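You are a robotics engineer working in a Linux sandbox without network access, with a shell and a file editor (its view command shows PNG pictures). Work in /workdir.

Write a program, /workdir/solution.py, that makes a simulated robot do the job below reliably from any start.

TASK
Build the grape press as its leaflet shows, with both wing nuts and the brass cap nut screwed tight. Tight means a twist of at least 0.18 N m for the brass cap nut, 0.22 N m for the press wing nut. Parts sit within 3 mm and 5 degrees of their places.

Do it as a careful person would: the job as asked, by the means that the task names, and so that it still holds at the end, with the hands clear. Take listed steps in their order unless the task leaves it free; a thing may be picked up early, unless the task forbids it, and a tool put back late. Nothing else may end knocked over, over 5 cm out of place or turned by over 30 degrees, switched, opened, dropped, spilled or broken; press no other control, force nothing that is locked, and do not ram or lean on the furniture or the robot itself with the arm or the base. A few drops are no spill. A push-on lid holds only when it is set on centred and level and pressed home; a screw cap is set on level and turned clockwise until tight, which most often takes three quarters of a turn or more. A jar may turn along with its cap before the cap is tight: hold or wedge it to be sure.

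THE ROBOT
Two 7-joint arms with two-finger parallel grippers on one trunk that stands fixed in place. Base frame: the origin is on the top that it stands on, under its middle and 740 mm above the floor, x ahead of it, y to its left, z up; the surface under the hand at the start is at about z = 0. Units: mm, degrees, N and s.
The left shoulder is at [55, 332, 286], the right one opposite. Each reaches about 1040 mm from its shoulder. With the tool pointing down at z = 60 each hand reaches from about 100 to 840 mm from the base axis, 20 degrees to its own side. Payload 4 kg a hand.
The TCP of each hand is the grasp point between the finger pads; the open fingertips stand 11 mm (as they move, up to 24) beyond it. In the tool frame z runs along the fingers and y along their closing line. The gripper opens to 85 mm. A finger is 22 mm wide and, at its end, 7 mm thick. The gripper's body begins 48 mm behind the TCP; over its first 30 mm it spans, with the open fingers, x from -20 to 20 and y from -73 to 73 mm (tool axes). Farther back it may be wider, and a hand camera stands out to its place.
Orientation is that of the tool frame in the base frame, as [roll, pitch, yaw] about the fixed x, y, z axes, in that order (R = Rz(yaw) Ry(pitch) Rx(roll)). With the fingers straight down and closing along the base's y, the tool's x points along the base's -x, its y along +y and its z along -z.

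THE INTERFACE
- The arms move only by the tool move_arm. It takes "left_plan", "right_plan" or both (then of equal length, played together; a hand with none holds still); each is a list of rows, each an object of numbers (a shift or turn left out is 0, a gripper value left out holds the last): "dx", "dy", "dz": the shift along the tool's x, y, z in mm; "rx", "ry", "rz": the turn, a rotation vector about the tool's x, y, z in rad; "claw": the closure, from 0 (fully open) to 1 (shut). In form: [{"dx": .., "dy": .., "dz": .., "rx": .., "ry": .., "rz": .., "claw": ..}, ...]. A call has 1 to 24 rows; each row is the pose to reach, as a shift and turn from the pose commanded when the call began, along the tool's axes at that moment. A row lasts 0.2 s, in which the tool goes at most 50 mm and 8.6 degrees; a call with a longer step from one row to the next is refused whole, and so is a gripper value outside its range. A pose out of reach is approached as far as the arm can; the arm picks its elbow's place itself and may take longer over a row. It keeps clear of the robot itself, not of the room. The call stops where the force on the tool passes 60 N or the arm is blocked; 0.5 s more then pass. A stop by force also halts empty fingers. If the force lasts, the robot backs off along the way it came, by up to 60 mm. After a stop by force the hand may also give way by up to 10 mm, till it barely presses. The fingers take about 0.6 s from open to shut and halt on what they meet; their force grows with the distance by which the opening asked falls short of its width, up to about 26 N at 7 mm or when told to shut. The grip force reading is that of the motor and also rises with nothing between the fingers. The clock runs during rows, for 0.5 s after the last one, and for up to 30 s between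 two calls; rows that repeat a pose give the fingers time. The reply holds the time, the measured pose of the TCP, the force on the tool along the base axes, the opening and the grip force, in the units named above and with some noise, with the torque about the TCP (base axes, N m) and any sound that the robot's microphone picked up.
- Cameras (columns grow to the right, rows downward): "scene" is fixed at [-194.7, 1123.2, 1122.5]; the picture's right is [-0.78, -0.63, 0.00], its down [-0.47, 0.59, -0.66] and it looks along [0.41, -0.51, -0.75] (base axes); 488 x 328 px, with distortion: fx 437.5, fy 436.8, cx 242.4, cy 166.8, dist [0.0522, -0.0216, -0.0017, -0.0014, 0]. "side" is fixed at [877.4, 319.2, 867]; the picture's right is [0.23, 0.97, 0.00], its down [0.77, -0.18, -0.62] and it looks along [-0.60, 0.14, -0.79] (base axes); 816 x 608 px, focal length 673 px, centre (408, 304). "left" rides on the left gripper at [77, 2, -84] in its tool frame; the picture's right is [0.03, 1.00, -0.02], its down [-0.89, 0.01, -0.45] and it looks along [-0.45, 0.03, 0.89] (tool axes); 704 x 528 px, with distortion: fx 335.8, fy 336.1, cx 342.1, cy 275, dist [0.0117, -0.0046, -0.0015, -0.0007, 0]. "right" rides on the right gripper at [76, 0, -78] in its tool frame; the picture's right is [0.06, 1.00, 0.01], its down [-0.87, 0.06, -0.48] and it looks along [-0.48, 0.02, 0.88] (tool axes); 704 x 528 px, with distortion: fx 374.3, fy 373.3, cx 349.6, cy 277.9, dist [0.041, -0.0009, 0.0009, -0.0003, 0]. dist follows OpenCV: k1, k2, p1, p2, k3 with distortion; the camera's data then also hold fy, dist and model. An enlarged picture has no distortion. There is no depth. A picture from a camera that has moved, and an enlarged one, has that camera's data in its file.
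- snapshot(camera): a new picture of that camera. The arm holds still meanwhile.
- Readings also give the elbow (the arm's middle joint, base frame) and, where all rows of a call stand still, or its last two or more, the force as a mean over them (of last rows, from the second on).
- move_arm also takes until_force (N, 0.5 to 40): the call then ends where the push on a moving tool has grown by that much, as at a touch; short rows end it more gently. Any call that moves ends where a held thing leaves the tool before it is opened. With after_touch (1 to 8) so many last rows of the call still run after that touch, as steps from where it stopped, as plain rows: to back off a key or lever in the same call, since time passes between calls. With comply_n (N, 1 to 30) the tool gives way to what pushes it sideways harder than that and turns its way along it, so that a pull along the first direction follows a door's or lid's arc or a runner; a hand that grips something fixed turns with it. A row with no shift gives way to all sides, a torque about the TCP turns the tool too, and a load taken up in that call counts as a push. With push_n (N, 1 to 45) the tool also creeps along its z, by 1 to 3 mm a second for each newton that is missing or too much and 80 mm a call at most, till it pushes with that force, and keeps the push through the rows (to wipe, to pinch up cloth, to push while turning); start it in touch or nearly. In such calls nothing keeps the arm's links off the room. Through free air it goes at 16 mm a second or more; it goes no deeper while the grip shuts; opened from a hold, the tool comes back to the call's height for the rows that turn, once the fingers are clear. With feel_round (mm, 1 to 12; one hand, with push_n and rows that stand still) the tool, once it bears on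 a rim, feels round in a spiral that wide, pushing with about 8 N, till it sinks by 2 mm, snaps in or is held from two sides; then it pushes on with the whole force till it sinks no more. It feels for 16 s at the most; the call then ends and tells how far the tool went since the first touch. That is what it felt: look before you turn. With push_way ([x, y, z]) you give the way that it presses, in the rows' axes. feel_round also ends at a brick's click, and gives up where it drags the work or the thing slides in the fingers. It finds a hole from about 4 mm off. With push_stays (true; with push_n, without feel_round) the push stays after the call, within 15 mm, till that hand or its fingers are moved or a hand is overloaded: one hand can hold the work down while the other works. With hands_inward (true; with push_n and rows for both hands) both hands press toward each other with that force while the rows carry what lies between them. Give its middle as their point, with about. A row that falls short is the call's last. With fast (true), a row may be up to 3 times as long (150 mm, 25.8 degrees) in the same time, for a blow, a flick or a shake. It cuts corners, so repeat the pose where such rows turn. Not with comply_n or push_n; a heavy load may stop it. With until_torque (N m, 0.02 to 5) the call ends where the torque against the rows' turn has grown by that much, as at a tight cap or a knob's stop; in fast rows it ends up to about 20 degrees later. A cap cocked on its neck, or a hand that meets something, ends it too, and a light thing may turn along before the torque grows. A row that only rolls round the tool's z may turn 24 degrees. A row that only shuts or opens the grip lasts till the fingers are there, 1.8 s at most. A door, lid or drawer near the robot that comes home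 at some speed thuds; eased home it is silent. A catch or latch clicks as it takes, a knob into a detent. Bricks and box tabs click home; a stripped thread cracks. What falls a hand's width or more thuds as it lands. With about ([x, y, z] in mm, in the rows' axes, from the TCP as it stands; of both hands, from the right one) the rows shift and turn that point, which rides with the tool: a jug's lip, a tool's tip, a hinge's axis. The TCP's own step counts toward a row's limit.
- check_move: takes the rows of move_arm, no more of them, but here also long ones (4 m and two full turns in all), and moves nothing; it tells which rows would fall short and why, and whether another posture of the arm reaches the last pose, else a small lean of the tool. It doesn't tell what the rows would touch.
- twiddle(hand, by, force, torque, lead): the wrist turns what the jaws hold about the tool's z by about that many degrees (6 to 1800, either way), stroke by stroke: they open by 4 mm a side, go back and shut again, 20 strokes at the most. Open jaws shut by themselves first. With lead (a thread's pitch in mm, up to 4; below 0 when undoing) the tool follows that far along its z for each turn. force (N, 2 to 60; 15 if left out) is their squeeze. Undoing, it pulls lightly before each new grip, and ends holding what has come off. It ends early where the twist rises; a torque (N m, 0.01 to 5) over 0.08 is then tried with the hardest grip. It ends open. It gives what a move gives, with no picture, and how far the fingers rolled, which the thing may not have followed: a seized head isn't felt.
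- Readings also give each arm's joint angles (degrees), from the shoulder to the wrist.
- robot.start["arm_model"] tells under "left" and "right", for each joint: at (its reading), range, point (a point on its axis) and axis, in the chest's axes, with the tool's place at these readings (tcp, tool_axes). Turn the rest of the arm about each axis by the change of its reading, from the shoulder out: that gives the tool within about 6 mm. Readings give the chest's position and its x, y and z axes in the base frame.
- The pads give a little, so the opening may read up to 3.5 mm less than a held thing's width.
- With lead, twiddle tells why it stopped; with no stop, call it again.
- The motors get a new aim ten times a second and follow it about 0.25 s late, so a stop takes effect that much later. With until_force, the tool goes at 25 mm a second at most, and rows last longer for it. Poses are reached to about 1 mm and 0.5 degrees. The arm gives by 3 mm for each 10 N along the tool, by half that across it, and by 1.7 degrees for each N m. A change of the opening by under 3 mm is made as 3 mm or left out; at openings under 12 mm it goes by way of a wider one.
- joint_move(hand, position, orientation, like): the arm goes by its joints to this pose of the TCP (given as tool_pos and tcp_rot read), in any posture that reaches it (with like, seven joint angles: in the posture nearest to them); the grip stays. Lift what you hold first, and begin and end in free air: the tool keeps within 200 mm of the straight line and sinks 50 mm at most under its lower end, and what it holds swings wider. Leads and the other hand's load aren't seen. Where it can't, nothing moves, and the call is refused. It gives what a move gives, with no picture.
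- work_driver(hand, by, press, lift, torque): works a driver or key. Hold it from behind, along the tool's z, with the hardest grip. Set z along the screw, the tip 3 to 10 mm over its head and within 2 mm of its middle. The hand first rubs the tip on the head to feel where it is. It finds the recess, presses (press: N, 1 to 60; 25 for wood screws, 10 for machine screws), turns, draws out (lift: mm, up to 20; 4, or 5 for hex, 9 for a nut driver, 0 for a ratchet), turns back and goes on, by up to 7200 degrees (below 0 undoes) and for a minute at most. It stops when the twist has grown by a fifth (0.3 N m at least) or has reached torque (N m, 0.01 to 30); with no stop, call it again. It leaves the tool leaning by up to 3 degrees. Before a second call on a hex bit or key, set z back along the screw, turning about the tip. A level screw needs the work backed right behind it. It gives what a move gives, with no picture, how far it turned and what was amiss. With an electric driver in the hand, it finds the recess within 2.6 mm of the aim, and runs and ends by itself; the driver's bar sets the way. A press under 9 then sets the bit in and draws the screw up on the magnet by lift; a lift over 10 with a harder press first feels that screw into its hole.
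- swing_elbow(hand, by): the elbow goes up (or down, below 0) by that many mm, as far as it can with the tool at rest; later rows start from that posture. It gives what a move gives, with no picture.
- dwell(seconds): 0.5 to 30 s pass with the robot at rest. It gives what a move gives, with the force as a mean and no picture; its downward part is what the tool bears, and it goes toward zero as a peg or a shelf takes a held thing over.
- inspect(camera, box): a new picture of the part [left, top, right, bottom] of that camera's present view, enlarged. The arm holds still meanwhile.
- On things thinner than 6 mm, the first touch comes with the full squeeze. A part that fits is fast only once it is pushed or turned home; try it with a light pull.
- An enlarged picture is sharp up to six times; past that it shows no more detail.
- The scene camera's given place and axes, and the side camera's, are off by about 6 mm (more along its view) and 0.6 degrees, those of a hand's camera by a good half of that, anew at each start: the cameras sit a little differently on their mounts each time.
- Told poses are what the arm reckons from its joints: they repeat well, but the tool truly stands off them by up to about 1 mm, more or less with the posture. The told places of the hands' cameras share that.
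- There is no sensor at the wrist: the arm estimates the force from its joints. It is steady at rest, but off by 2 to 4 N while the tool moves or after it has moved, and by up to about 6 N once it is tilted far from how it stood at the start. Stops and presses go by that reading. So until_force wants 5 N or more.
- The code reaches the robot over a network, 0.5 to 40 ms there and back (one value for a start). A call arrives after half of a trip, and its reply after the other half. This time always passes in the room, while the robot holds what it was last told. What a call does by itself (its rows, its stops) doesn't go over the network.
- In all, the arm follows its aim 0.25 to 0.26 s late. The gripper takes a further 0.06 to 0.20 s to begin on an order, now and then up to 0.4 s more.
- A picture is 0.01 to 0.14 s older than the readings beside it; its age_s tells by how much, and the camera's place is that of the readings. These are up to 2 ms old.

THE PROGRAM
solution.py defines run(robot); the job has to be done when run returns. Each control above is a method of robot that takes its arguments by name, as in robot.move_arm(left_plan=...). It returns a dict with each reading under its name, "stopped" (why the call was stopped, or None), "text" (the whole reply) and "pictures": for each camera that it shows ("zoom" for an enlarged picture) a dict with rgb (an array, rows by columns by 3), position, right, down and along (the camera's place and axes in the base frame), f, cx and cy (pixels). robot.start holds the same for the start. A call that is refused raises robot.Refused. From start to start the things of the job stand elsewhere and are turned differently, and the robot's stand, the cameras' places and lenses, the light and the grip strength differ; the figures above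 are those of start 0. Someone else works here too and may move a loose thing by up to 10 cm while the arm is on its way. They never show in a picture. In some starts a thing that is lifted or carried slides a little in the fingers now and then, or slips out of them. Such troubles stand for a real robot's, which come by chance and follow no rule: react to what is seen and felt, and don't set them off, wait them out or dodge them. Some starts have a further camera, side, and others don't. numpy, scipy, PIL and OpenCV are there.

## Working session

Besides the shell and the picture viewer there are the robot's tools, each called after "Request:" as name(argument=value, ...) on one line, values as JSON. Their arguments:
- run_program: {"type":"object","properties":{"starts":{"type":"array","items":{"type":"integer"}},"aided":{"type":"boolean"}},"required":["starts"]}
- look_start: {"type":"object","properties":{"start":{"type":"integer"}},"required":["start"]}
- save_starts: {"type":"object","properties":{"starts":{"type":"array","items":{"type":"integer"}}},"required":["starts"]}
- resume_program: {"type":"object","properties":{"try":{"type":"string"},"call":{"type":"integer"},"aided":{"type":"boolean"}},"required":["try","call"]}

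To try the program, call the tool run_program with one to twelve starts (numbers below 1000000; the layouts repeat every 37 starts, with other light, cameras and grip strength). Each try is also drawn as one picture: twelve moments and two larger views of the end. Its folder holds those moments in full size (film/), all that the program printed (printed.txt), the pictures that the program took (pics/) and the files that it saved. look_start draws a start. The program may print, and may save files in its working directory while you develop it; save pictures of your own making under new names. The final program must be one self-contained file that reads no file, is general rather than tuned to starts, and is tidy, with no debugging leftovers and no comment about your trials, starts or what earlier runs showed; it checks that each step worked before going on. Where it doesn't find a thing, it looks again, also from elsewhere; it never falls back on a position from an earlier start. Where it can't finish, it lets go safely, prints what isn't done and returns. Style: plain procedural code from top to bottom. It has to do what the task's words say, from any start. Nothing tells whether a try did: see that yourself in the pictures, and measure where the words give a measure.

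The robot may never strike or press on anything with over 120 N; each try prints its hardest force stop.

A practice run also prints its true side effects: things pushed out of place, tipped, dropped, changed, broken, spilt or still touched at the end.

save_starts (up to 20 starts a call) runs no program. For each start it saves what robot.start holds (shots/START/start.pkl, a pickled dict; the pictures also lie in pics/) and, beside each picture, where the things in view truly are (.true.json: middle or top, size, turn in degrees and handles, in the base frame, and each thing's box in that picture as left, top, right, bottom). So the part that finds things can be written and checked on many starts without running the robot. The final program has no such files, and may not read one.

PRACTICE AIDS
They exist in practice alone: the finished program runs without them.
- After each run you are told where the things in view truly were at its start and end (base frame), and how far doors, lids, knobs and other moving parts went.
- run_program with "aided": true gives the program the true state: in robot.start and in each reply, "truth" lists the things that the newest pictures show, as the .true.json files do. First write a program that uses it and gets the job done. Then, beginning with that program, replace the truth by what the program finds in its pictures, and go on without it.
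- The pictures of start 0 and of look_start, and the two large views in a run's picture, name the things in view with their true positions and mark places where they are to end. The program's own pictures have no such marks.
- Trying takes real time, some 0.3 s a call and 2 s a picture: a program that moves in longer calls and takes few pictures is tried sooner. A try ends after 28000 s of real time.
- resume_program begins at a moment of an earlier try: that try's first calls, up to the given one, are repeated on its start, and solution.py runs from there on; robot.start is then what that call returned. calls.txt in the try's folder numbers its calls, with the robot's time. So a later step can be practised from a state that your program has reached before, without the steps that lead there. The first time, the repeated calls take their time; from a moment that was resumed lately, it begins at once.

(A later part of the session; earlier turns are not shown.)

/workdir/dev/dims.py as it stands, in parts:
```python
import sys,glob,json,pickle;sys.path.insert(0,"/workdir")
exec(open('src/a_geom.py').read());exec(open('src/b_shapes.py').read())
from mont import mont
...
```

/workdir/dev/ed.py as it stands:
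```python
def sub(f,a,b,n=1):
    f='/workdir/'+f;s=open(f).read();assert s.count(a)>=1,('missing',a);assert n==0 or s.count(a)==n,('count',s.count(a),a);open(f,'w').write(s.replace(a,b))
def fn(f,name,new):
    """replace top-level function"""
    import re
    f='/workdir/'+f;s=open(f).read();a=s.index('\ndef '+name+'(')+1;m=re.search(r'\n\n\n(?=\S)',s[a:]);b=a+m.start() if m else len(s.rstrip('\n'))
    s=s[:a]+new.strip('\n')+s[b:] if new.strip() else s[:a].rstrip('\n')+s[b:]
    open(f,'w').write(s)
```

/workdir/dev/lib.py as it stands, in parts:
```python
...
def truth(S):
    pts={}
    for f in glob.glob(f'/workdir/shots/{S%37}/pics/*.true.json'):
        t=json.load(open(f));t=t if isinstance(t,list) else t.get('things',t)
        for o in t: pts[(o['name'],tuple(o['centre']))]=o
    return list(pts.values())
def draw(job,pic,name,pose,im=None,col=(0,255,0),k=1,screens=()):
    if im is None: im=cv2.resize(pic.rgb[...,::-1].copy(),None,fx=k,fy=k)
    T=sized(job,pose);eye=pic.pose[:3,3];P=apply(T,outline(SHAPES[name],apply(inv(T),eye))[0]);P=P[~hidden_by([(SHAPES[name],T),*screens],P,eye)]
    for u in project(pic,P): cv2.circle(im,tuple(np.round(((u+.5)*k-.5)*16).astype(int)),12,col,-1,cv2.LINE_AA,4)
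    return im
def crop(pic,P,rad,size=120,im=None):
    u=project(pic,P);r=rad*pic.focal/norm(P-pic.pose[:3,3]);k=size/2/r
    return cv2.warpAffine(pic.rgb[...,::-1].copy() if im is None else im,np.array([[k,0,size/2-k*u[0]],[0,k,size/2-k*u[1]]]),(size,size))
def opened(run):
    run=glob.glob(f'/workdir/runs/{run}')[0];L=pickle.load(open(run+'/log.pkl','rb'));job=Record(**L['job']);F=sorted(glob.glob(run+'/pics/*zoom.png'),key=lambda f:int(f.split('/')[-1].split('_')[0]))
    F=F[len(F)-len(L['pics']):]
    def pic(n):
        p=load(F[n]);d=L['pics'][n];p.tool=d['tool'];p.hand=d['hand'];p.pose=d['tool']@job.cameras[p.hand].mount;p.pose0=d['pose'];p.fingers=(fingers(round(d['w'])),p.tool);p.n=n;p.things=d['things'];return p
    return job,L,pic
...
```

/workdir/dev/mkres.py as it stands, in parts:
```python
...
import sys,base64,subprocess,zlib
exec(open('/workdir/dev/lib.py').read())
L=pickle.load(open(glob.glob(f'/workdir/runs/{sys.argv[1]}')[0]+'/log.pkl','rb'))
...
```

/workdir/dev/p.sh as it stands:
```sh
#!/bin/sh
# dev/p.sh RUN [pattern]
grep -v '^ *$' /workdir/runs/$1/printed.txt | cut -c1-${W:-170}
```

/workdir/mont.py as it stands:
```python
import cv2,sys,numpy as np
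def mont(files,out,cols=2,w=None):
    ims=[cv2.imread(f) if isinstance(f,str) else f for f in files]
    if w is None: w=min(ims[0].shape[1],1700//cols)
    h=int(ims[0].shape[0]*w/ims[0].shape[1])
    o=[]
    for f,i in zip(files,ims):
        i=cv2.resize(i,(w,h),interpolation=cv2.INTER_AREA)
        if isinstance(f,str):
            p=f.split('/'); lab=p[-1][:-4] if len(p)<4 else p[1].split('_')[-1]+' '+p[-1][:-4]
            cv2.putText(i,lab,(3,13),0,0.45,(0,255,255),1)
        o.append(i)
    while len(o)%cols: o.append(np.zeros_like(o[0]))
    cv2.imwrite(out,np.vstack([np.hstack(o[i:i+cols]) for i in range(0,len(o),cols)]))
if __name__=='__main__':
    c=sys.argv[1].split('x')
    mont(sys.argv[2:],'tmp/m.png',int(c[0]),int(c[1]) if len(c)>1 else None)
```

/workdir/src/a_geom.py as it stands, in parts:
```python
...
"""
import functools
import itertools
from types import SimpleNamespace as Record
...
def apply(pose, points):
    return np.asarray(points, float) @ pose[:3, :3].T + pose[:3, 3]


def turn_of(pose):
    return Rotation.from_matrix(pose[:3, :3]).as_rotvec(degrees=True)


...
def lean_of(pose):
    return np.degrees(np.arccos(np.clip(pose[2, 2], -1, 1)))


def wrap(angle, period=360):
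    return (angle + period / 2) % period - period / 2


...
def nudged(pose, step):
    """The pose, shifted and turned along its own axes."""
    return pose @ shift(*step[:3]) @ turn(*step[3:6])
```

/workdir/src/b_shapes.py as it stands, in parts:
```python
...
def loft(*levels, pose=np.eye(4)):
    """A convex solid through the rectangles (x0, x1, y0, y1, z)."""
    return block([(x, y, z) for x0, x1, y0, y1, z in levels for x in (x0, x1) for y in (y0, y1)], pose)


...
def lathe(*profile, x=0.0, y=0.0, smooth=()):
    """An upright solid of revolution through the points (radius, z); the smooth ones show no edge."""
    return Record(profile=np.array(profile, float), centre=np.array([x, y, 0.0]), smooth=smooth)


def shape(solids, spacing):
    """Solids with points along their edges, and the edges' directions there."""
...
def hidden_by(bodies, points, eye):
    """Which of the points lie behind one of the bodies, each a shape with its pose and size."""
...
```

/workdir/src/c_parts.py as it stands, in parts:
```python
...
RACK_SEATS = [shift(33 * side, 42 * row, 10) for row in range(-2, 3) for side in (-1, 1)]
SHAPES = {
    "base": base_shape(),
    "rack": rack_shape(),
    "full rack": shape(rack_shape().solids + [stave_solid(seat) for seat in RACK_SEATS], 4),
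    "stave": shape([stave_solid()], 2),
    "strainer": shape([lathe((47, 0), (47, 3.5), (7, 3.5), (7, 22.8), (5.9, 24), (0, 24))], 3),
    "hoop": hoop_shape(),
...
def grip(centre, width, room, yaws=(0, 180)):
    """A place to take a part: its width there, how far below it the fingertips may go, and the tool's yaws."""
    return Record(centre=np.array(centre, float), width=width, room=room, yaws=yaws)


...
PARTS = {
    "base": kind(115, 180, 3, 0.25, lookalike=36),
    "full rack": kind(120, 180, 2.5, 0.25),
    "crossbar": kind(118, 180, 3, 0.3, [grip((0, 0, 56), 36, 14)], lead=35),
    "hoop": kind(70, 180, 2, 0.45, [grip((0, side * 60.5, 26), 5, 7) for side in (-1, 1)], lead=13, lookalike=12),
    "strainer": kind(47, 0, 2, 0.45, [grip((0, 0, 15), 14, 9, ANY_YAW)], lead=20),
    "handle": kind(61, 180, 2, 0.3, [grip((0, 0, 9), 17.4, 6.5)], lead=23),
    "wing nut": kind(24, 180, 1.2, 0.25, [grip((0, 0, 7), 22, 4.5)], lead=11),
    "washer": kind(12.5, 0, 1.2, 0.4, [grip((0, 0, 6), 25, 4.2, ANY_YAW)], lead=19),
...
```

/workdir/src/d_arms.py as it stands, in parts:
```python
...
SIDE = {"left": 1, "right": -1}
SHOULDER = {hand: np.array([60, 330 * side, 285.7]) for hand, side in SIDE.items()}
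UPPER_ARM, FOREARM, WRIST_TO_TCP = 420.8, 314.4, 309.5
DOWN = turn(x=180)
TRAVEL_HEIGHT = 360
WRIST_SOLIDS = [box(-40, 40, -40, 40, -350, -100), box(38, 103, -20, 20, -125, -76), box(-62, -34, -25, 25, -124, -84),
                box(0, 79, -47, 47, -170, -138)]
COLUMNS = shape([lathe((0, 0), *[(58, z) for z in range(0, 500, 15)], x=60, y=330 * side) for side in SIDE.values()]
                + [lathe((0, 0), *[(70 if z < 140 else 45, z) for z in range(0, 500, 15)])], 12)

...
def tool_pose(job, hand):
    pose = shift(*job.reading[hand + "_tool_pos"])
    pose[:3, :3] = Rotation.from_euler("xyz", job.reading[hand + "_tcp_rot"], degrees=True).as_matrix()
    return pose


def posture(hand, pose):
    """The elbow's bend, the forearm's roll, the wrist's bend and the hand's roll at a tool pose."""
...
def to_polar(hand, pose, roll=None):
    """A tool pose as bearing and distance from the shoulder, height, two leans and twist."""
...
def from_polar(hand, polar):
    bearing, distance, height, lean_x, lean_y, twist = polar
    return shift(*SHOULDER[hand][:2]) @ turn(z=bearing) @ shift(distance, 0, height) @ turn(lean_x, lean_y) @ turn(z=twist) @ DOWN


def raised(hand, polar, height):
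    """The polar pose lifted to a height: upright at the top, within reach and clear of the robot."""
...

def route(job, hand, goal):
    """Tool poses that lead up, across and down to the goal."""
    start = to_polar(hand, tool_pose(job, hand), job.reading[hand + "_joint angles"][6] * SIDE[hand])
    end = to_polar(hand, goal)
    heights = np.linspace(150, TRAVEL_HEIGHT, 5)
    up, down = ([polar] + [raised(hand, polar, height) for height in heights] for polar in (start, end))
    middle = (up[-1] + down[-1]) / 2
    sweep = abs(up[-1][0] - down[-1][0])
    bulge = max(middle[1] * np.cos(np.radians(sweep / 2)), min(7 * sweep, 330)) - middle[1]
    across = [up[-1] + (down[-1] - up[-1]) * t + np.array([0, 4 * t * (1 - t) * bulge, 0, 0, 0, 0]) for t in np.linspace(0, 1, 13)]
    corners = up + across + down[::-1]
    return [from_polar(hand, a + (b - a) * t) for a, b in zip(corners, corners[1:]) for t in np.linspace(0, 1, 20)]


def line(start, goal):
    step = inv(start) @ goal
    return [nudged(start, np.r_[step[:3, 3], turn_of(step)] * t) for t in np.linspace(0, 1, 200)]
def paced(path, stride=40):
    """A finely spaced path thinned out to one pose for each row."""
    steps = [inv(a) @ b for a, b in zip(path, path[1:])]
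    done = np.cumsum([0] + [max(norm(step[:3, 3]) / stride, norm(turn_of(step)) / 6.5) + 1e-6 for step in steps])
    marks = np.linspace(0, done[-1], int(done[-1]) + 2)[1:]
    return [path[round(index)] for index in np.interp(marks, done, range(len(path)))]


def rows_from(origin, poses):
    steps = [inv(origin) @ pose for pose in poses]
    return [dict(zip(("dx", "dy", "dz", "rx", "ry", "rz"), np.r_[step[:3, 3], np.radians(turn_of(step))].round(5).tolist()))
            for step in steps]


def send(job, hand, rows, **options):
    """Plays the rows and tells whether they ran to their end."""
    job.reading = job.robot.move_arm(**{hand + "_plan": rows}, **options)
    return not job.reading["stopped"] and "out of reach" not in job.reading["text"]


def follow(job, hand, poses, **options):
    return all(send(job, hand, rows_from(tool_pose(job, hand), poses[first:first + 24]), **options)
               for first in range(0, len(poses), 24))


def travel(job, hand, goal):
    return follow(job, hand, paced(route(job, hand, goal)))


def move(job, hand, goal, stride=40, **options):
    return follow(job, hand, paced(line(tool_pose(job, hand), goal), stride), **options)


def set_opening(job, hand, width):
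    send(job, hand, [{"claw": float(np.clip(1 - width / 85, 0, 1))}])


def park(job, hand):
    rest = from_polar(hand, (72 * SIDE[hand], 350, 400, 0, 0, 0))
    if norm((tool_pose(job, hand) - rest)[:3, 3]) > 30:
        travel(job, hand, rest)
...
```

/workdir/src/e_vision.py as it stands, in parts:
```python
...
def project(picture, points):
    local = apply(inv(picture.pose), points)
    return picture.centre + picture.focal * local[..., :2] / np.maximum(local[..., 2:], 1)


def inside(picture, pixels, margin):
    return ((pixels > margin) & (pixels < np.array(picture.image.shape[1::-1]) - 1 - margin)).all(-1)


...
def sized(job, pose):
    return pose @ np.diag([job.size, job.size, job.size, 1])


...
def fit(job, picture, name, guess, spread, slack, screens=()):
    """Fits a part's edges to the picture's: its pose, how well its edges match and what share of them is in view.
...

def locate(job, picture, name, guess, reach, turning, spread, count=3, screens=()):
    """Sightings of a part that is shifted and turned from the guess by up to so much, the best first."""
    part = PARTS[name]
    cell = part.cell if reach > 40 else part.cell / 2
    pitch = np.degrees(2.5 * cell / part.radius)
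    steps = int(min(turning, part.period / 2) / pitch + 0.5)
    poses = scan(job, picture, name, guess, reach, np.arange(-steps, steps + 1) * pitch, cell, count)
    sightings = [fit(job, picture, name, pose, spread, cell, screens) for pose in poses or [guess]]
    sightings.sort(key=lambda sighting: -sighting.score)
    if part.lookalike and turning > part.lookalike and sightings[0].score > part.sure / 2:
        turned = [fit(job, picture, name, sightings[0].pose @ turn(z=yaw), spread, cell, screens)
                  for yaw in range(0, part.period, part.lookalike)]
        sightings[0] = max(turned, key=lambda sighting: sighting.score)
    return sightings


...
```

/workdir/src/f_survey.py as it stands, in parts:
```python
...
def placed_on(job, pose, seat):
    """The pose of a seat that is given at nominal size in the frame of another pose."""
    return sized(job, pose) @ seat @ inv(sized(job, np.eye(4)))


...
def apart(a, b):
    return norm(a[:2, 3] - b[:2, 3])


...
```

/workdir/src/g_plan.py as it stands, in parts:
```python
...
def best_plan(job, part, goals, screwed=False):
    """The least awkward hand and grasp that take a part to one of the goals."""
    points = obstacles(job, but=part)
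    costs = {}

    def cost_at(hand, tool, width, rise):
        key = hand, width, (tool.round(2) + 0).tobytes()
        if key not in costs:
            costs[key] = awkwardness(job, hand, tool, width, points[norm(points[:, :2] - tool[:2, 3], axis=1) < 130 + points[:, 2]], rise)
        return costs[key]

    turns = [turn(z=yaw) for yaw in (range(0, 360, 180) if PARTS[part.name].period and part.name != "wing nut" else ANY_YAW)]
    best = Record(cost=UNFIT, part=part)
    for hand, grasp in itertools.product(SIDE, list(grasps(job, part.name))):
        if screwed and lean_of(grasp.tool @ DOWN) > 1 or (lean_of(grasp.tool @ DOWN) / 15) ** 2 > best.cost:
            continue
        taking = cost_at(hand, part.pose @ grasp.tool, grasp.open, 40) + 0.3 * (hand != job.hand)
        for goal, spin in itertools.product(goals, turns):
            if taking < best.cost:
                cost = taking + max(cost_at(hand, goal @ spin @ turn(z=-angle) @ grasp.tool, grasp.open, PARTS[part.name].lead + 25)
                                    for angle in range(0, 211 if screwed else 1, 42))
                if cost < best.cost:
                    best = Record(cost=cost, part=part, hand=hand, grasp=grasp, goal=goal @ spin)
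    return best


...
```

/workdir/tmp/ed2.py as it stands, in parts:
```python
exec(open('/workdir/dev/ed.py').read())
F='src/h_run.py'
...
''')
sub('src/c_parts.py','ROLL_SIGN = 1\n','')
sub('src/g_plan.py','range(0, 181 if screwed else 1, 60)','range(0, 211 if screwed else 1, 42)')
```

```bash
cd /workdir && W=220 dev/p.sh 023_start5
```

```text
[t453 w0 p0] TAKE hoop (662.3 103.0 -4.3 y3.0 l0.0) left cost 0.3 w 5 tool (665.4 43.5 38.3 y3.0 l0.0) -> (504.2 -142.1 154.5 y54.8 l0.1)
   sight p0 True 0.64 [-0.  -1.   0.6] [ 0.   0.  -0.2]
   took True w -0.1 43.1 [-2.6, 0.6, -2.0]
   held p1 0.58 [ 0.4 -0.5 -0.6] [-0.3 -0.2 -0.4] w -0.1
   base p2 0.44 sh 0.45 [-0.1  0.4 -0. ] [-0.   0.   0.1]
lug [ -0.56 -59.66  42.63]
z16 0.58 seen [ 0.1  0.5 15. ] [ 0.1 -0.   0.2] by tool [-0.3  0.3 15. ] [ 0.2 -0.1  0.2] F [-1.5 -0.2 -1.2]
       0/-0.2 0/+0.3 0/-0.4 0/+0.2 0/-0.1 0/+0.7 0/+0.3 0/+0.4 0/+0.5 0/+0.8
z8 0.55 seen [0.2 0.5 8.7] [ 0.2 -0.1  0.3] by tool [0.2 0.2 8.6] [ 0.3 -0.1  0.1] F [ 0.2 -2.2  0.6]
z4 0.54 seen [-1.2  0.9  5.7] [0.5 0.6 0.1] by tool [-1.5  0.8  5.4] [ 0.5  0.4 -0. ] F [-0.  -0.6  3.3]
z0 0.57 seen [0.2 0.5 1. ] [ 0.2  0.1 -0. ] by tool [-0.1  0.2  0.3] [-0.  -0.3 -0. ] F [-0.5 -1.8  3.3]
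z-4 0.57 seen [ 0.1 -0.1  0.7] [ 0.5 -0.1 -0.1] by tool [-0.4 -0.1 -0. ] [ 0.2 -0.1 -0.1] F [-1.3 -2.   2.8]
       1/-0.2 0/-0.7 0/+0.2 0/-0.7 0/-0.1 0/+0.7 0/+1.3 0/+1.0 0/+0.5 0/+0.8
deflection 1.3050797212251837
unloaded 0.56 seen [-0.  -0.   0.6] [ 0.5 -0.1 -0. ] by tool [-0.5 -0.   0.3] [ 0.3 -0.1 -0.1] F [-1.1 -1.9  1.6]
       1/-0.2 0/-0.7 0/+0.2 0/-0.7 0/-0.1 0/+0.7 0/+1.3 0/+1.0 0/+0.5 0/+0.8
opened 0.56 seen [-1.1  0.1  0.1] [ 0.2 -0.5  0.1] by tool [-0.5  0.   0.5] [ 0.2 -0.1 -0.1] F [-0.4  0.6 -0.6]
       1/-1.1 0/-0.7 0/+0.2 0/-0.7 0/-0.1 0/+0.7 0/+1.3 0/+1.0 0/+0.5 0/+0.8
up 0.58 seen [-1.   0.3  0. ] [ 0.2 -0.4  0.1] by tool [ 0.   0.8 83. ] [ 0.2 -0.2  0.4] F [ 0.3  0.6 -0. ]
       1/-1.1 0/-0.7 0/+0.2 0/-0.7 0/-0.1 0/+0.7 0/+1.3 0/+1.0 0/+0.5 0/+0.8
[-1.26 -0.79 18.08] 1 {'name': 'basket hoop', 'centre': [455.0, -109.0, 130.0], 'size': [137.0, 137.0, 33.0], 'yaw': 55.0, 'tilt': 1, 'foot_top_z': [113.0, 147.0]}
[t507 w70 p11] END
```

```bash
cd /workdir
python3 - <<'E'
exec(open('dev/ed.py').read())
D='src/d_arms.py'
sub(D,'''COLUMNS = shape([lathe((0, 0), *[(58, z) for z in range(0, 500, 15)], x=60, y=330 * side) for side in SIDE.values()]
                + [lathe((0, 0), *[(70 if z < 140 else 45, z) for z in range(0, 500, 15)])], 12)''',
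'''COLUMNS = shape([lathe(*[(57, z) for z in range(0, 500, 15)], x=60, y=330 * side) for side in SIDE.values()]
                + [lathe(*[(60, z) for z in range(0, 101, 20)])]
                + [lathe((28, z), (28, z + 15), x=10 - z / 4) for z in range(100, 700, 30)], 12)''')
fn(D,'route','''
def route(job, hand, goal):
    """The tool poses that lead up, those that lead across, and those that lead down to the goal."""
    start = to_polar(hand, tool_pose(job, hand), job.reading[hand + "_joint angles"][6] * SIDE[hand])
    end = to_polar(hand, goal)
    heights = np.linspace(150, TRAVEL_HEIGHT, 5)
    up, down = ([polar] + [raised(hand, polar, height) for height in heights] for polar in (start, end))
    middle = (up[-1] + down[-1]) / 2
    sweep = abs(up[-1][0] - down[-1][0])
    bulge = max(middle[1] * np.cos(np.radians(sweep / 2)), min(7 * sweep, 330)) - middle[1]
    across = [up[-1] + (down[-1] - up[-1]) * t + np.array([0, 4 * t * (1 - t) * bulge, 0, 0, 0, 0]) for t in np.linspace(0, 1, 13)]
    for polar in across[1:-1]:
        polar[1] = min(polar[1], 200 + 17 * max(0, polar[0] * SIDE[hand] - MAST_BEARING))
    return [paced([from_polar(hand, a + (b - a) * t) for a, b in zip(leg, leg[1:]) for t in np.linspace(0, 1, 20)])
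            for leg in (up, across, down[::-1])]
''')
sub(D,'TRAVEL_HEIGHT = 360\n','TRAVEL_HEIGHT = 360\nMAST_BEARING = -97\n')
fn(D,'send','''
def send(job, hand, rows, **options):
    """Plays the rows and tells whether they ran to their end."""
    job.reading = job.robot.move_arm(**{hand + "_plan": rows}, **options)
    return not job.reading["stopped"]
''')
fn(D,'follow','''
def follow(job, hand, poses, **options):
    """Goes through the poses, one for each row, and tells whether nothing stopped the tool or kept it from the last."""
    origins = [tool_pose(job, hand), *poses]
    if not all(send(job, hand, rows_from(origins[first], poses[first:first + 24]), **options) for first in range(0, len(poses), 24)):
        return False
    return "out of reach" not in job.reading["text"] or is_near(tool_pose(job, hand), poses[-1], 2, 1.5)


def straighten(job, hand):
    """Brings the elbow back over the line from the shoulder to the wrist, once it has drifted far from there."""
    if abs(job.reading[hand + "_joint angles"][2]) < 65:
        return
    x, y, _ = apply(tool_pose(job, hand), (0, 0, -WRIST_TO_TCP)) - SHOULDER[hand]
    elbow, _, wrist, roll = posture(hand, tool_pose(job, hand)).tolist()
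    with contextlib.suppress(job.robot.Refused):
        job.reading = job.robot.joint_move(
            hand=hand, position=job.reading[hand + "_tool_pos"], orientation=job.reading[hand + "_tcp_rot"],
            like=[-SIDE[hand] * float(np.degrees(np.arctan2(y, x))), 20, 0, elbow, 0, wrist, SIDE[hand] * roll])
''')
fn(D,'travel','''
def travel(job, hand, goal):
    """Goes up, across and down to the goal, and tells whether the tool got there."""
    for _ in range(2):
        if follow(job, hand, route(job, hand, goal)[0]) or not job.reading["stopped"] and tool_pose(job, hand)[2, 3] > TRAVEL_HEIGHT - 30:
            straighten(job, hand)
            if not job.reading["stopped"] and all(follow(job, hand, leg) for leg in route(job, hand, goal)[1:]):
                return True
        if job.reading["stopped"]:
            break
    return False
''')
sub('src/a_geom.py','import functools\n','import contextlib\nimport functools\n')
sub('src/a_geom.py','''def wrap(angle''','''def is_near(a, b, distance, angle):
    return norm((a - b)[:3, 3]) < distance and norm(turn_of(inv(a) @ b)) < angle


def wrap(angle''')
C='src/c_parts.py'
sub(C,'[grip((0, 0, 7), 22, 4.5)], lead=11)','[grip((0, 0, 7), 22, 4.5), grip((0, 0, 15), 48, 12, (90, 270))], lead=11)')
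V='src/e_vision.py'
sub(V,'''def locate(job''','''def best_of(sightings):
    return max(sightings, key=lambda sighting: sighting.score)


def fit_round(job, picture, name, guess, spread, screens=()):
    """The best of the fits that begin all round a guess, as a single one may settle on the wrong edges."""
    steps = [side * step for step in np.diag(spread) for side in (-1, 1) if step.max() >= 1]
    return best_of([fit(job, picture, name, guess, spread, slack, screens) for slack in (0.8, 2)]
                   + [fit(job, picture, name, nudged(guess, step), spread, 1, screens) for step in steps])


def locate(job''')
sub(V,'max(turned, key=lambda sighting: sighting.score)','best_of(turned)')
G='src/g_plan.py'
sub(G,'''        if screwed and lean_of(grasp.tool @ DOWN) > 1 or (lean_of''','''        if screwed and (lean_of(grasp.tool @ DOWN) > 1 or grasp.width > 35) or (lean_of''')
E
cat > dev/t12.py <<'E'
exec(open('dev/lib.py').read())
# compare fit vs fit_round on held pictures
for run in ('016_start5','016_start3','016_start9','016_start18'):
    job,L,pic=opened(run);seen=set();t=time.time();k=0
    for n,name,guess,pose,score,share,size,spread in L['fits']:
        if tuple(spread[:3])==(2,2,2) and spread[5]==2 and n not in seen:
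            seen.add(n);b=fit_round(job,pic(n),name,guess,spread);k+=1
            E=inv(pose)@b.pose
            if not is_near(pose,b.pose,.6,1.): print(run,n,name,'%.2f -> %.2f'%(score,b.score),(inv(guess)@pose)[:3,3],turn_of(inv(guess)@pose),'->',(inv(guess)@b.pose)[:3,3],turn_of(inv(guess)@b.pose))
    print(k,(time.time()-t)/k)
E
python3 dev/t12.py
```

```text
016_start5 36 strainer 0.46 -> 0.49 [-1.08  0.52 -1.13] [ 0.42 -0.14 -0.02] -> [-1.42  0.35 -1.07] [ 0.17  0.98 -0.  ]
016_start5 80 hoop 0.52 -> 0.56 [-0.41 -0.61 -0.95] [-0.32 -0.08 -1.55] -> [-0.39 -0.69 -0.79] [-0.48 -0.08 -0.33]
016_start5 92 washer 0.61 -> 0.62 [ 0.18  0.13 -0.37] [ 0.06 -0.37  0.  ] -> [ 0.11  0.12 -0.48] [ 0.06 -0.25 -2.  ]
016_start5 133 cap nut 0.60 -> 0.61 [-0.35 -0.25 -0.67] [-0.03  0.2   0.  ] -> [-0.37 -0.26 -0.69] [-0.03  0.22 -2.  ]
20 0.11479334831237793
016_start3 34 stave 0.45 -> 0.66 [-0.71  2.74 -2.2 ] [ 3.48 -0.45  0.19] -> [-0.78  1.37 -5.29] [ 1.67 -0.34  0.06]
016_start3 66 stave 0.62 -> 0.63 [ 0.6   1.47 -1.82] [-0.07 -0.86  0.63] -> [ 2.14  1.42 -1.42] [-0.11 -1.59  0.6 ]
016_start3 89 washer 0.64 -> 0.65 [-0.27  2.08  0.47] [ 0.   -0.06 -0.  ] -> [-0.28  2.08  0.46] [ 0.01 -0.02  2.  ]
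016_start3 93 wing nut 0.19 -> 0.56 [1.86 0.98 0.47] [-0.34  0.33  0.37] -> [-0.09 -0.31 -0.85] [-0.09 -0.3  -5.63]
016_start3 96 wing nut 0.19 -> 0.60 [-1.41  1.52 -1.58] [-0.37  0.44 -1.86] -> [-0.35  0.3  -0.85] [-0.03  0.16 -8.09]
17 0.11685521462384392
016_start9 28 strainer 0.43 -> 0.43 [ 0.75 -1.66 -0.16] [0.63 0.26 0.  ] -> [ 0.71 -1.59 -0.13] [0.68 0.27 2.  ]
016_start9 48 stave 0.31 -> 0.33 [-1.79 -0.92 -0.74] [-0.21  0.89 -0.78] -> [ 0.11  0.12 -1.7 ] [0.28 0.3  0.47]
016_start9 72 hoop 0.52 -> 0.56 [ 0.99  0.63 -1.96] [ 1.03 -0.28  1.31] -> [ 0.99  0.66 -1.96] [ 1.   -0.29  0.22]
016_start9 84 washer 0.73 -> 0.74 [ 0.31 -0.34 -0.98] [ 0.    0.04 -0.  ] -> [ 0.28 -0.32 -1.  ] [0.01 0.01 2.  ]
17 0.11443689290214987
016_start18 35 strainer 0.46 -> 0.47 [0.12 0.23 0.  ] [ 0.07 -0.37  0.  ] -> [ 0.11  0.23 -0.  ] [ 0.09 -0.38  2.  ]
016_start18 94 washer 0.80 -> 0.81 [-0.2  -0.03 -0.24] [-0.06  0.73  0.  ] -> [-0.19 -0.04 -0.22] [-0.06  0.72  2.  ]
15 0.1092917283376058
```

```bash
cd /workdir && cat > dev/ov.py <<'E'
"""python3 dev/ov.py W RUN:pic:name[:radius] ... -> tmp/m.png overlay of best logged fit"""
exec(open('/workdir/dev/lib.py').read())
W=int(sys.argv[1]);ims=[]
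for a in sys.argv[2:]:
    run,n,name,*r=a.split(':');n=int(n);name=name.replace('_',' ')
    job,L,pic=opened(run);p=pic(n)
    f=max([f for f in L['fits'] if f[0]==n and f[1]==name],key=lambda f:f[4]);T=f[3]
    p.rgb=np.uint8(np.clip((p.rgb/255)**.7*270,0,255))
    im=crop(p,apply(sized(job,T),SHAPES[name].points.mean(0)),float(r[0]) if r else max(PARTS[name].radius*1.2,60*(name=='stave')),W,draw(job,p,name,T))
    cv2.putText(im,'%s %d %.2f'%(run[-7:],n,f[4]),(3,14),0,.5,(0,255,255),1);ims.append(im)
c=max(1,1300//W);c=min(c,len(ims));ims+=[ims[0]*0]*(-len(ims)%c)
cv2.imwrite('/workdir/tmp/m.png',np.vstack([np.hstack(ims[i:i+c]) for i in range(0,len(ims),c)]))
E
python3 dev/ov.py 430 016_start5:36:strainer 016_start5:35:strainer 016_start5:38:strainer
```

```text
(no output)
```

View /workdir/tmp/m.png

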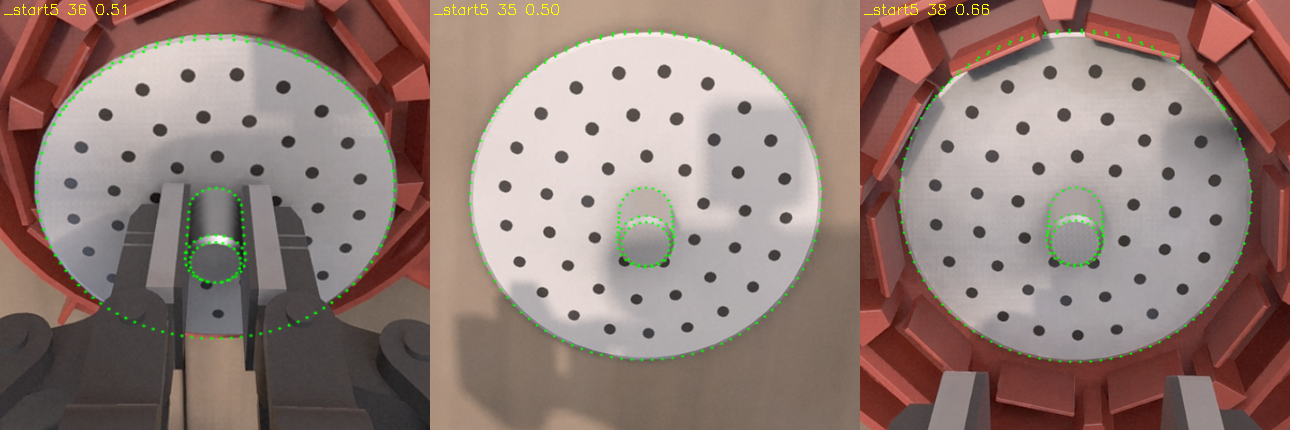

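```bash
cd /workdir && cat > dev/t12.py <<'E'
exec(open('dev/lib.py').read())
D=[]
for run in ('016_start5','016_start3','016_start9','016_start18','011_start1'):
    job,L,pic=opened(run)
    ns=sorted({f[0] for f in L['fits'] if f[1]=='strainer'})[-3:]
    for k,n in enumerate(ns): D.append((job,pic(n),max([f for f in L['fits'] if f[0]==n and f[1]=='strainer'],key=lambda f:f[4])[3],[(SHAPES['base'],sized(job,job.base.pose))]*(k==2),k))
def ev(v,show=False):
    R,c,t,b,r,h,k=v
    SHAPES['strainer']=shape([lathe((R-b,0),(R,b),(R,t-c),(R-c,t),(r,t),(r,h-k),(r-k,h),(0,h),smooth=(0,))],3)
    F=[fit(j,p,'strainer',T,(3,3,3,.1+(k==1),.1+(k==1),1),1,s) for j,p,T,s,k in D]
    if show: print(np.array([[f.score,*(inv(d[2])@f.pose)[:3,3],(f.pose[2,3]-d[0].base.pose[2,3])/d[0].size] for f,d in zip(F,D)]))
    return np.mean([f.score for f in F])
v=np.array([47,1,3.5,.6,7,24,1.1]);b=ev(v)
for st in (.5,.25,.25):
  for i in range(7):
    for s in (-1,1):
        while True:
            u=v.copy();u[i]+=s*st
            if u.min()<0.05: break
            e=ev(u)
            if e>b: v,b=u,e
            else: break
  print(v,b)
ev(v,True)
E
python3 dev/t12.py
```

```text
[47.5  1.   3.5  2.6  7.  24.   1.1] 0.6465217505623929
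[47.5   1.    3.5   2.6   7.   23.75  1.1 ] 0.6492151994862511
[47.5   1.    3.5   2.6   7.   23.75  1.1 ] 0.6492151994862511
[[ 0.69 -0.76  0.01 -1.76 -2.42]
 [ 0.67  1.04 -0.02  1.03 73.26]
 [ 0.69 -0.75 -0.02 -1.11 28.48]
 [ 0.72 -0.77  0.05 -1.13 -2.31]
 [ 0.56  0.43 -0.43  1.1  74.65]
 [ 0.73 -0.82  0.03 -1.05 27.68]
 [ 0.49 -0.63  0.92  0.84  0.02]
 [ 0.36 -0.59  1.    0.74 77.45]
 [ 0.6   0.04 -0.05  0.24 29.25]
 [ 0.77 -0.64  0.   -1.05 -1.58]
 [ 0.68  0.55 -0.11  0.85 75.86]
 [ 0.66 -0.73  0.01 -1.05 28.69]
 [ 0.73 -0.52 -0.39 -0.89 -1.21]
 [ 0.68  0.35  0.61  0.96 76.31]
 [ 0.71 -0.62 -0.51 -1.   28.82]]
```

```bash
cd /workdir && python3 - <<'E'
exec(open('dev/lib.py').read())
A={}
for S in range(37):
    T=truth(S);b=[o for o in T if 'base' in o['name']]
    if not b: continue
    s=b[0]['size'][2]/195
    for o in T: A.setdefault(o['name'],[]).append(np.array(o['size'])/s)
for k,v in A.items(): print(k,len(v),np.mean(v,0))
E
sed -i 's/^v=np.array.*/v=np.array([47.5,1,3,.6,7,23,1.1]);b=ev(v)/; s/(3,3,3,.1+/(3,3,.2+3*(k==1),.1+/; s/for i in range(7)/for i in (0,1,2,3,4,6)/' dev/t12.py; python3 dev/t12.py
```

```text
grape press base 37 [230.16 195.   195.  ]
strainer disc 37 [94.03 94.03 24.01]
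oak stave 370 [ 27.9    9.87 100.  ]
basket hoop 37 [139.13 139.13  33.08]
press crossbar 37 [236.    94.03 100.92]
spindle handle 37 [122.07  22.07  14.01]
thick washer 37 [25.01 25.01  8.04]
[47.5  1.   2.5  0.1  7.  23.   1.1] 0.5951882804544618
[47.5   1.    2.5   0.35  7.   23.    1.1 ] 0.5966288624702754
[47.5   1.    2.5   0.35  7.   23.    1.1 ] 0.5966288624702754
[[ 0.67 -0.72  0.   -0.36 -1.  ]
 [ 0.6   0.82 -0.05  2.08 74.33]
 [ 0.6  -0.74 -0.02 -0.04 29.56]
 [ 0.65 -0.79  0.06 -0.08 -1.19]
 [ 0.5   0.26 -0.4   1.84 75.45]
 [ 0.65 -0.79  0.04 -0.03 28.78]
 [ 0.53  0.95 -1.55  0.11 -0.74]
 [ 0.46 -0.64  1.05  1.55 78.28]
 [ 0.45  0.77 -1.27  0.23 29.24]
 [ 0.72 -0.66  0.01 -0.03 -0.54]
 [ 0.62  0.43 -0.12  1.71 76.73]
 [ 0.6  -0.73  0.01  0.01 29.77]
 [ 0.65 -0.57 -0.41  0.03 -0.23]
 [ 0.6   0.22  0.49  1.72 77.12]
 [ 0.64 -0.63 -0.53 -0.03 29.85]]
```

```bash
cd /workdir && sed -i 's/^v=np.array.*/v=np.array([47.1,1,3.9,2,7,24,1.1]);b=ev(v)/; s/for st in (.5,.25,.25)/for st in (.3,.15,.15)/' dev/t12.py; python3 dev/t12.py
```

```text
[47.1  1.   4.2  2.   7.  24.   1.1] 0.6027699392439866
[47.1   1.    4.2   2.    6.85 24.    1.1 ] 0.6089184931876662
[47.1   1.    4.05  2.    6.85 24.    1.1 ] 0.6114108328424706
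[[ 0.66 -0.04  0.03 -0.26 -0.9 ]
 [ 0.63  1.56 -0.03  1.72 73.96]
 [ 0.61 -0.13  0.    0.04 29.65]
 [ 0.67 -0.11  0.03  0.04 -1.06]
 [ 0.52  1.08 -0.44  1.55 75.14]
 [ 0.67 -0.12  0.01  0.06 28.88]
 [ 0.49  0.06 -0.13  0.01 -0.83]
 [ 0.44 -1.08  1.77  0.24 76.94]
 [ 0.51 -0.16  0.21  0.17 29.18]
 [ 0.74 -0.04  0.01  0.08 -0.42]
 [ 0.64  1.13 -0.1   1.33 76.35]
 [ 0.62 -0.11 -0.    0.12 29.88]
 [ 0.67 -0.06  0.    0.11 -0.15]
 [ 0.65  0.85  0.97  1.3  76.68]
 [ 0.65 -0.08 -0.12  0.06 29.95]]
```

```bash
cd /workdir && python3 - <<'E'
exec(open('dev/ed.py').read())
sub('src/c_parts.py','lathe((47, 0), (47, 3.5), (7, 3.5), (7, 22.8), (5.9, 24), (0, 24))','lathe((45, 0), (47.1, 2), (47.1, 3), (46.1, 4), (6.9, 4), (6.9, 22.9), (5.8, 24), (0, 24), smooth=(0,))')
E
cat > dev/t12.py <<'E'
exec(open('dev/lib.py').read())
D=[]
for run in ('016_start5','016_start3','016_start9','016_start18'):
    job,L,pic=opened(run)
    ns=sorted({f[0] for f in L['fits'] if f[1]=='stave' and tuple(f[7][:3])==(2,2,2)})
    for n in ns[::1]:
        F=[f for f in L['fits'] if f[0]==n and f[1]=='stave'];p=pic(n)
        D.append((job,p,fit_round(job,p,'stave',F[0][2],F[0][7]).pose,F[0][2],F[0][7]))
def ev(v,show=False):
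    w,t,h0,a0,b0,h1,a1,b1=v
    SHAPES['stave']=shape([loft((a0-w,w-a0,b0-t,t-b0,0),(-w,w,-t,t,h0),(-w,w,-t,t,100-h1),(a1-w,w-a1,b1-t,t-b1,100))],2)
    F=[fit(j,p,'stave',T,s,1) for j,p,T,g,s in D]
    if show:
        R=np.array([[f.score,abs((inv(d[1].tool)@d[3])[0,0]),*(inv(d[1].tool)@(f.pose-d[3])@[0,0,90,1])[:3],*(inv(d[1].tool)@(f.pose-d[3])@[0,0,0,1])[:2],*turn_of(inv(d[1].tool)@f.pose@inv(d[3])@d[1].tool)] for f,d in zip(F,D)])
        for m in (R[:,1]>.5,R[:,1]<.5): print(np.median(R[m],0),R[m].std(0))
    return np.mean([f.score for f in F])
v=np.array([14,5,4.3,2.5,2.4,4.3,2.5,2.4]);b=ev(v,True);print(b)
for st in (.4,.2):
  for i in range(8):
    for s in (-1,1):
        while True:
            u=v.copy();u[i]+=s*st
            if u.min()<0.05: break
            e=ev(u)
            if e>b: v,b=u,e
            else: break
  print(v,b)
ev(v,True)
E
python3 dev/t12.py; python3 dev/ov.py 430 016_start5:44:stave:45 016_start5:60:stave:45 016_start18:43:stave:45
```

```text
[ 0.52  1.   -1.08 -0.    1.77  0.11  0.26 -0.14  0.89 -0.12] [0.11 0.   0.42 0.75 0.88 0.72 0.63 0.22 0.34 0.46]
[ 0.6   0.   -1.98  0.19  2.71  0.1  -0.25 -0.02  1.27 -0.07] [0.07 0.   0.58 0.83 1.15 0.9  0.51 0.49 0.42 0.27]
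0.5479484049435511
[14.   5.   4.7  3.3  2.   4.3  2.5  2.4] 0.5495627436390546
[14.2  5.   4.5  2.9  2.   4.3  2.5  2.4] 0.5501252227883733
[ 0.51  1.   -1.56  0.    2.31  0.04  0.24 -0.12  1.18  0.17] [0.1  0.   0.47 0.78 0.93 0.84 0.67 0.21 0.36 0.46]
[ 0.63  0.   -2.96  0.22  3.82 -0.25 -0.27 -0.03  1.59 -0.  ] [0.07 0.   0.54 0.86 1.19 0.89 0.52 0.51 0.44 0.3 ]
```

View /workdir/tmp/m.png

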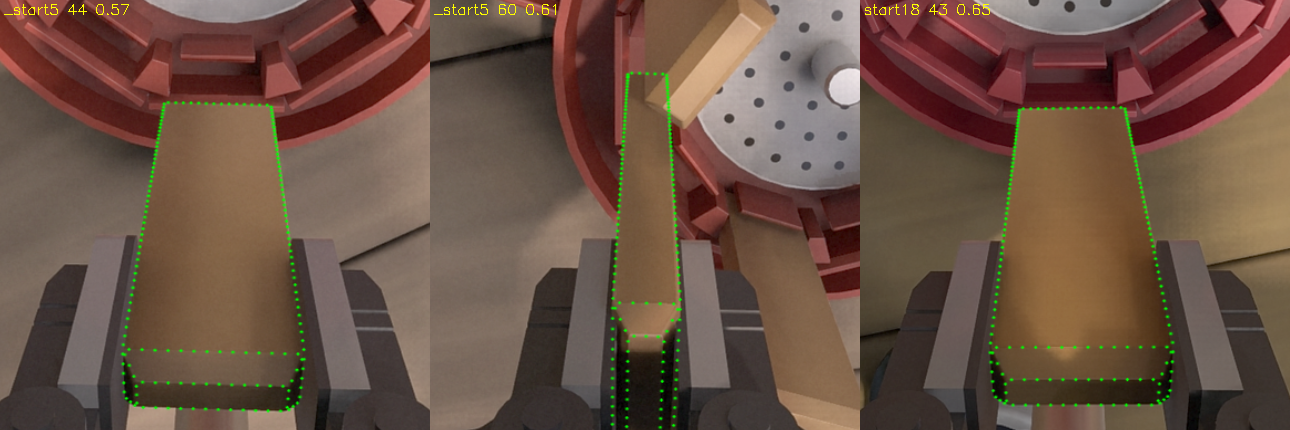

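```bash
cd /workdir && cat > dev/t12.py <<'E'
exec(open('dev/lib.py').read())
ims=[]
for run,n in (('016_start5',44),('016_start5',60),('016_start18',43),('016_start5',46),('016_start5',62),('016_start18',42)):
    job,L,pic=opened(run);F=[f for f in L['fits'] if f[0]==n and f[1]=='stave'];p=pic(n)
    T=F[0][2] if F[0][7][0]==2 else max(F,key=lambda f:f[4])[3]
    P=apply(sized(job,T),(0,0,96));im=crop(p,P,20,430);im=np.uint8(np.clip((im/255)**.7*330,0,255))
    Q=apply(sized(job,T),SHAPES['stave'].points);Q=Q[~hidden_by([(SHAPES['stave'],sized(job,T))],Q,p.pose[:3,3])]
    k=215/(20*p.focal/norm(P-p.pose[:3,3]))
    for u in (project(p,Q)-project(p,P))*k+215: cv2.circle(im,tuple(u.round().astype(int)),1,(0,255,0),-1)
    ims.append(im)
cv2.imwrite('tmp/m.png',np.vstack([np.hstack(ims[:3]),np.hstack(ims[3:])]))
E
python3 dev/t12.py
```

```text
(no output)
```

View /workdir/tmp/m.png

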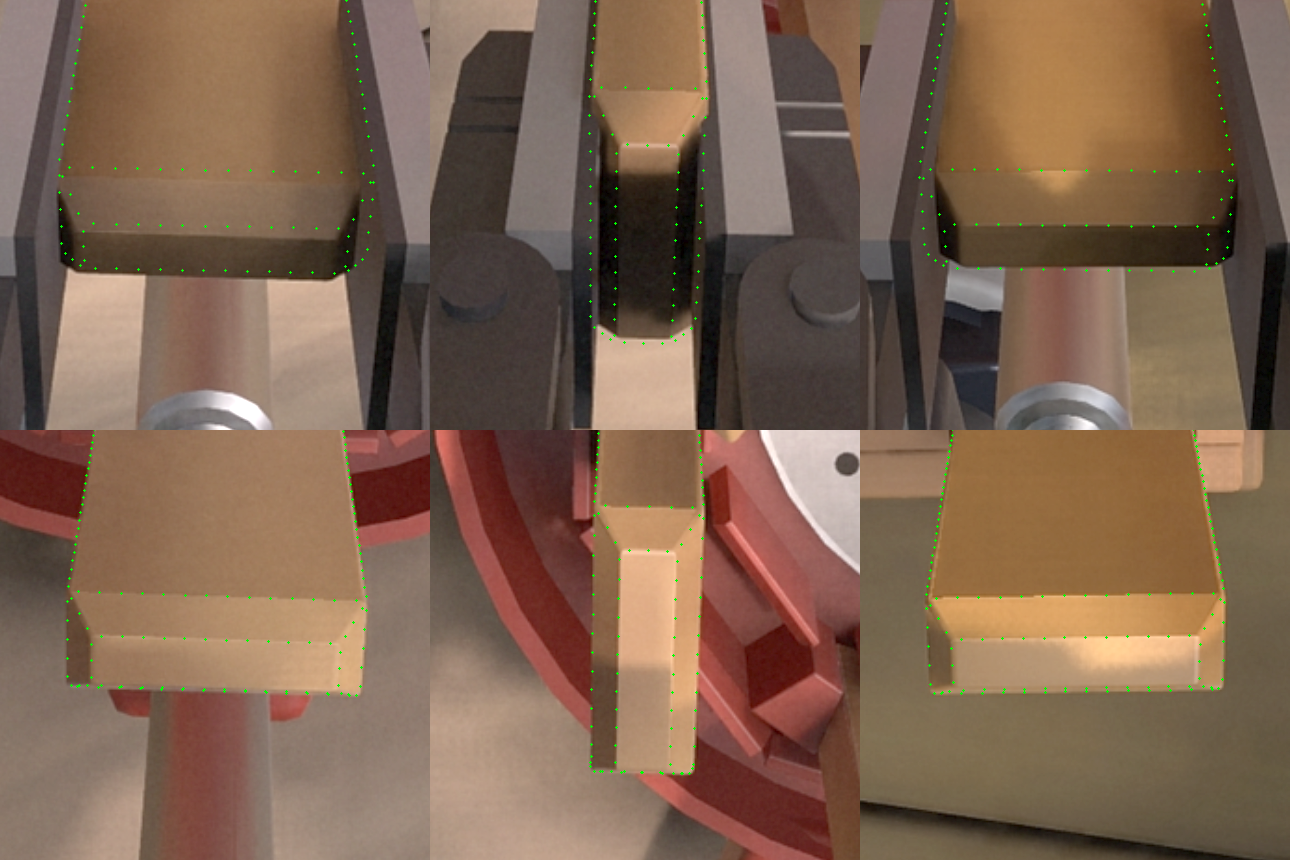

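```bash
cd /workdir && cat > dev/t12.py <<'E'
exec(open('dev/lib.py').read())
D=[]
for run in ('016_start5','016_start3','016_start9','016_start18'):
    job,L,pic=opened(run)
    ns=sorted({f[0] for f in L['fits'] if f[1]=='stave' and tuple(f[7][:3])==(2,2,2)})
    for n in ns[::1]:
        F=[f for f in L['fits'] if f[0]==n and f[1]=='stave'];p=pic(n)
        D.append((job,p,F[0][2],F[0][2],F[0][7]))
def ev(w,t):
    SHAPES['stave']=shape([loft((-11.5,11.5,-2.6,2.6,0),(-w,w,-t,t,4.3),(-w,w,-t,t,95.7),(-11.5,11.5,-2.6,2.6,100))],2)
    F=[fit_round(j,p,'stave',T,s) for j,p,T,g,s in D];print(w,t)
    R=np.array([[f.score,abs((inv(d[1].tool)@d[3])[0,0]),*(inv(d[1].tool)@(f.pose-d[3])@[0,0,90,1])[:3],*(inv(d[1].tool)@(f.pose-d[3])@[0,0,0,1])[:2],*turn_of(inv(d[1].tool)@f.pose@inv(d[3])@d[1].tool)] for f,d in zip(F,D)])
    for m in (R[:,1]>.5,R[:,1]<.5): print(np.median(R[m],0),R[m].std(0))
for w,t in ((13.85,4.85),(13.7,4.7),(13.7,4.8)): ev(w,t)
E
python3 dev/t12.py
```

```text
13.85 4.85
[ 0.46  1.   -0.05 -0.07  0.94  1.26  0.16 -0.11  0.98  0.29] [0.09 0.   0.54 0.78 1.01 1.   0.65 0.18 0.42 0.53]
[ 0.59  0.   -1.11  0.19  1.98  0.62 -0.23 -0.09  1.3  -0.06] [0.07 0.   0.59 0.8  1.1  0.86 0.52 0.46 0.45 0.25]
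13.7 4.7
[ 0.45  1.    0.57 -0.09  0.45  1.79  0.02 -0.11  0.98  0.06] [0.08 0.   0.83 0.81 1.08 1.58 0.68 0.17 0.72 0.55]
[ 0.58  0.   -0.31  0.17  1.13  1.27 -0.31 -0.11  1.27 -0.04] [0.07 0.   0.6  0.78 1.13 0.84 0.52 0.45 0.44 0.27]
13.7 4.8
[ 0.45  1.    0.49 -0.1   0.77  1.63  0.14 -0.09  0.89  0.26] [0.09 0.   0.59 0.79 0.92 1.17 0.68 0.17 0.48 0.54]
[ 0.58  0.   -0.38  0.17  1.19  1.14 -0.31 -0.09  1.24 -0.02] [0.06 0.   0.61 0.78 1.14 0.84 0.52 0.45 0.45 0.25]
```

```bash
cd /workdir && sed -i 's/(-11.5,11.5,-2.6,2.6,0),(-w,w,-t,t,4.3)/(-w,w,-t,t,0)/; s/((13.85,4.85),(13.7,4.7),(13.7,4.8))/((14,5),(13.85,4.85))/' dev/t12.py; python3 dev/t12.py; cat > dev/t13.py <<'E'
exec(open('dev/lib.py').read())
ims=[]
for run in ('016_start3','016_start9','016_start18'):
    job,L,pic=opened(run);J=pickle.loads(L['snaps'][0][1]);rack=[t for t in J['things'] if t.name=='rack'][0]
    B=[(SHAPES[t.name],sized(job,t.pose)) for t in J['things']]
    for t in J['things']:
        if t.name=='stave' and min(apart(t.pose,placed_on(job,rack.pose,s)) for s in RACK_SEATS)>8:
            C=[]
            for n,d in enumerate(L['pics']):
                if n>20 and any(a=='stave' and apart(T,t.pose)<3 for a,T in d['things']) or 20<n<34:
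                    p=pic(n);P=t.pose[:3,3];Q=apply(sized(job,t.pose),[(x,y,1) for x in(-14.5,14.5) for y in(-5.5,5.5)])
                    if inside(p,project(p,P),30): C.append(((~hidden_by(B,Q,p.pose[:3,3])).sum()*p.focal/norm(P-p.pose[:3,3]),n))
            for _,n in sorted(C)[-2:]: ims.append(np.uint8(np.clip((crop(pic(n),t.pose[:3,3],25,260)/255)**.7*330,0,255)))
ims=ims[:10];ims+=[ims[0]*0]*(10-len(ims))
cv2.imwrite('tmp/m.png',np.vstack([np.hstack(ims[:5]),np.hstack(ims[5:])]))
E
python3 dev/t13.py
```

```text
14 5
[ 0.51  1.   -0.88 -0.01  1.81 -0.    0.27 -0.14  0.61  0.01] [0.1  0.   0.49 0.75 0.83 1.14 0.64 0.2  0.55 0.39]
[ 0.57  0.   -1.86  0.19  2.68 -0.67 -0.23 -0.08  0.8  -0.03] [0.05 0.   0.59 0.84 1.04 0.74 0.51 0.46 0.58 0.23]
13.85 4.85
[ 0.47  1.    0.08 -0.06  0.93  1.44  0.17 -0.13  1.16 -0.33] [0.09 0.   0.74 0.75 1.16 1.63 0.62 0.19 0.89 0.59]
[ 0.54  0.   -0.95  0.18  1.83  0.42 -0.25  0.05  0.72 -0.07] [0.06 0.   0.74 0.77 0.79 0.77 0.53 0.44 0.67 0.18]
```

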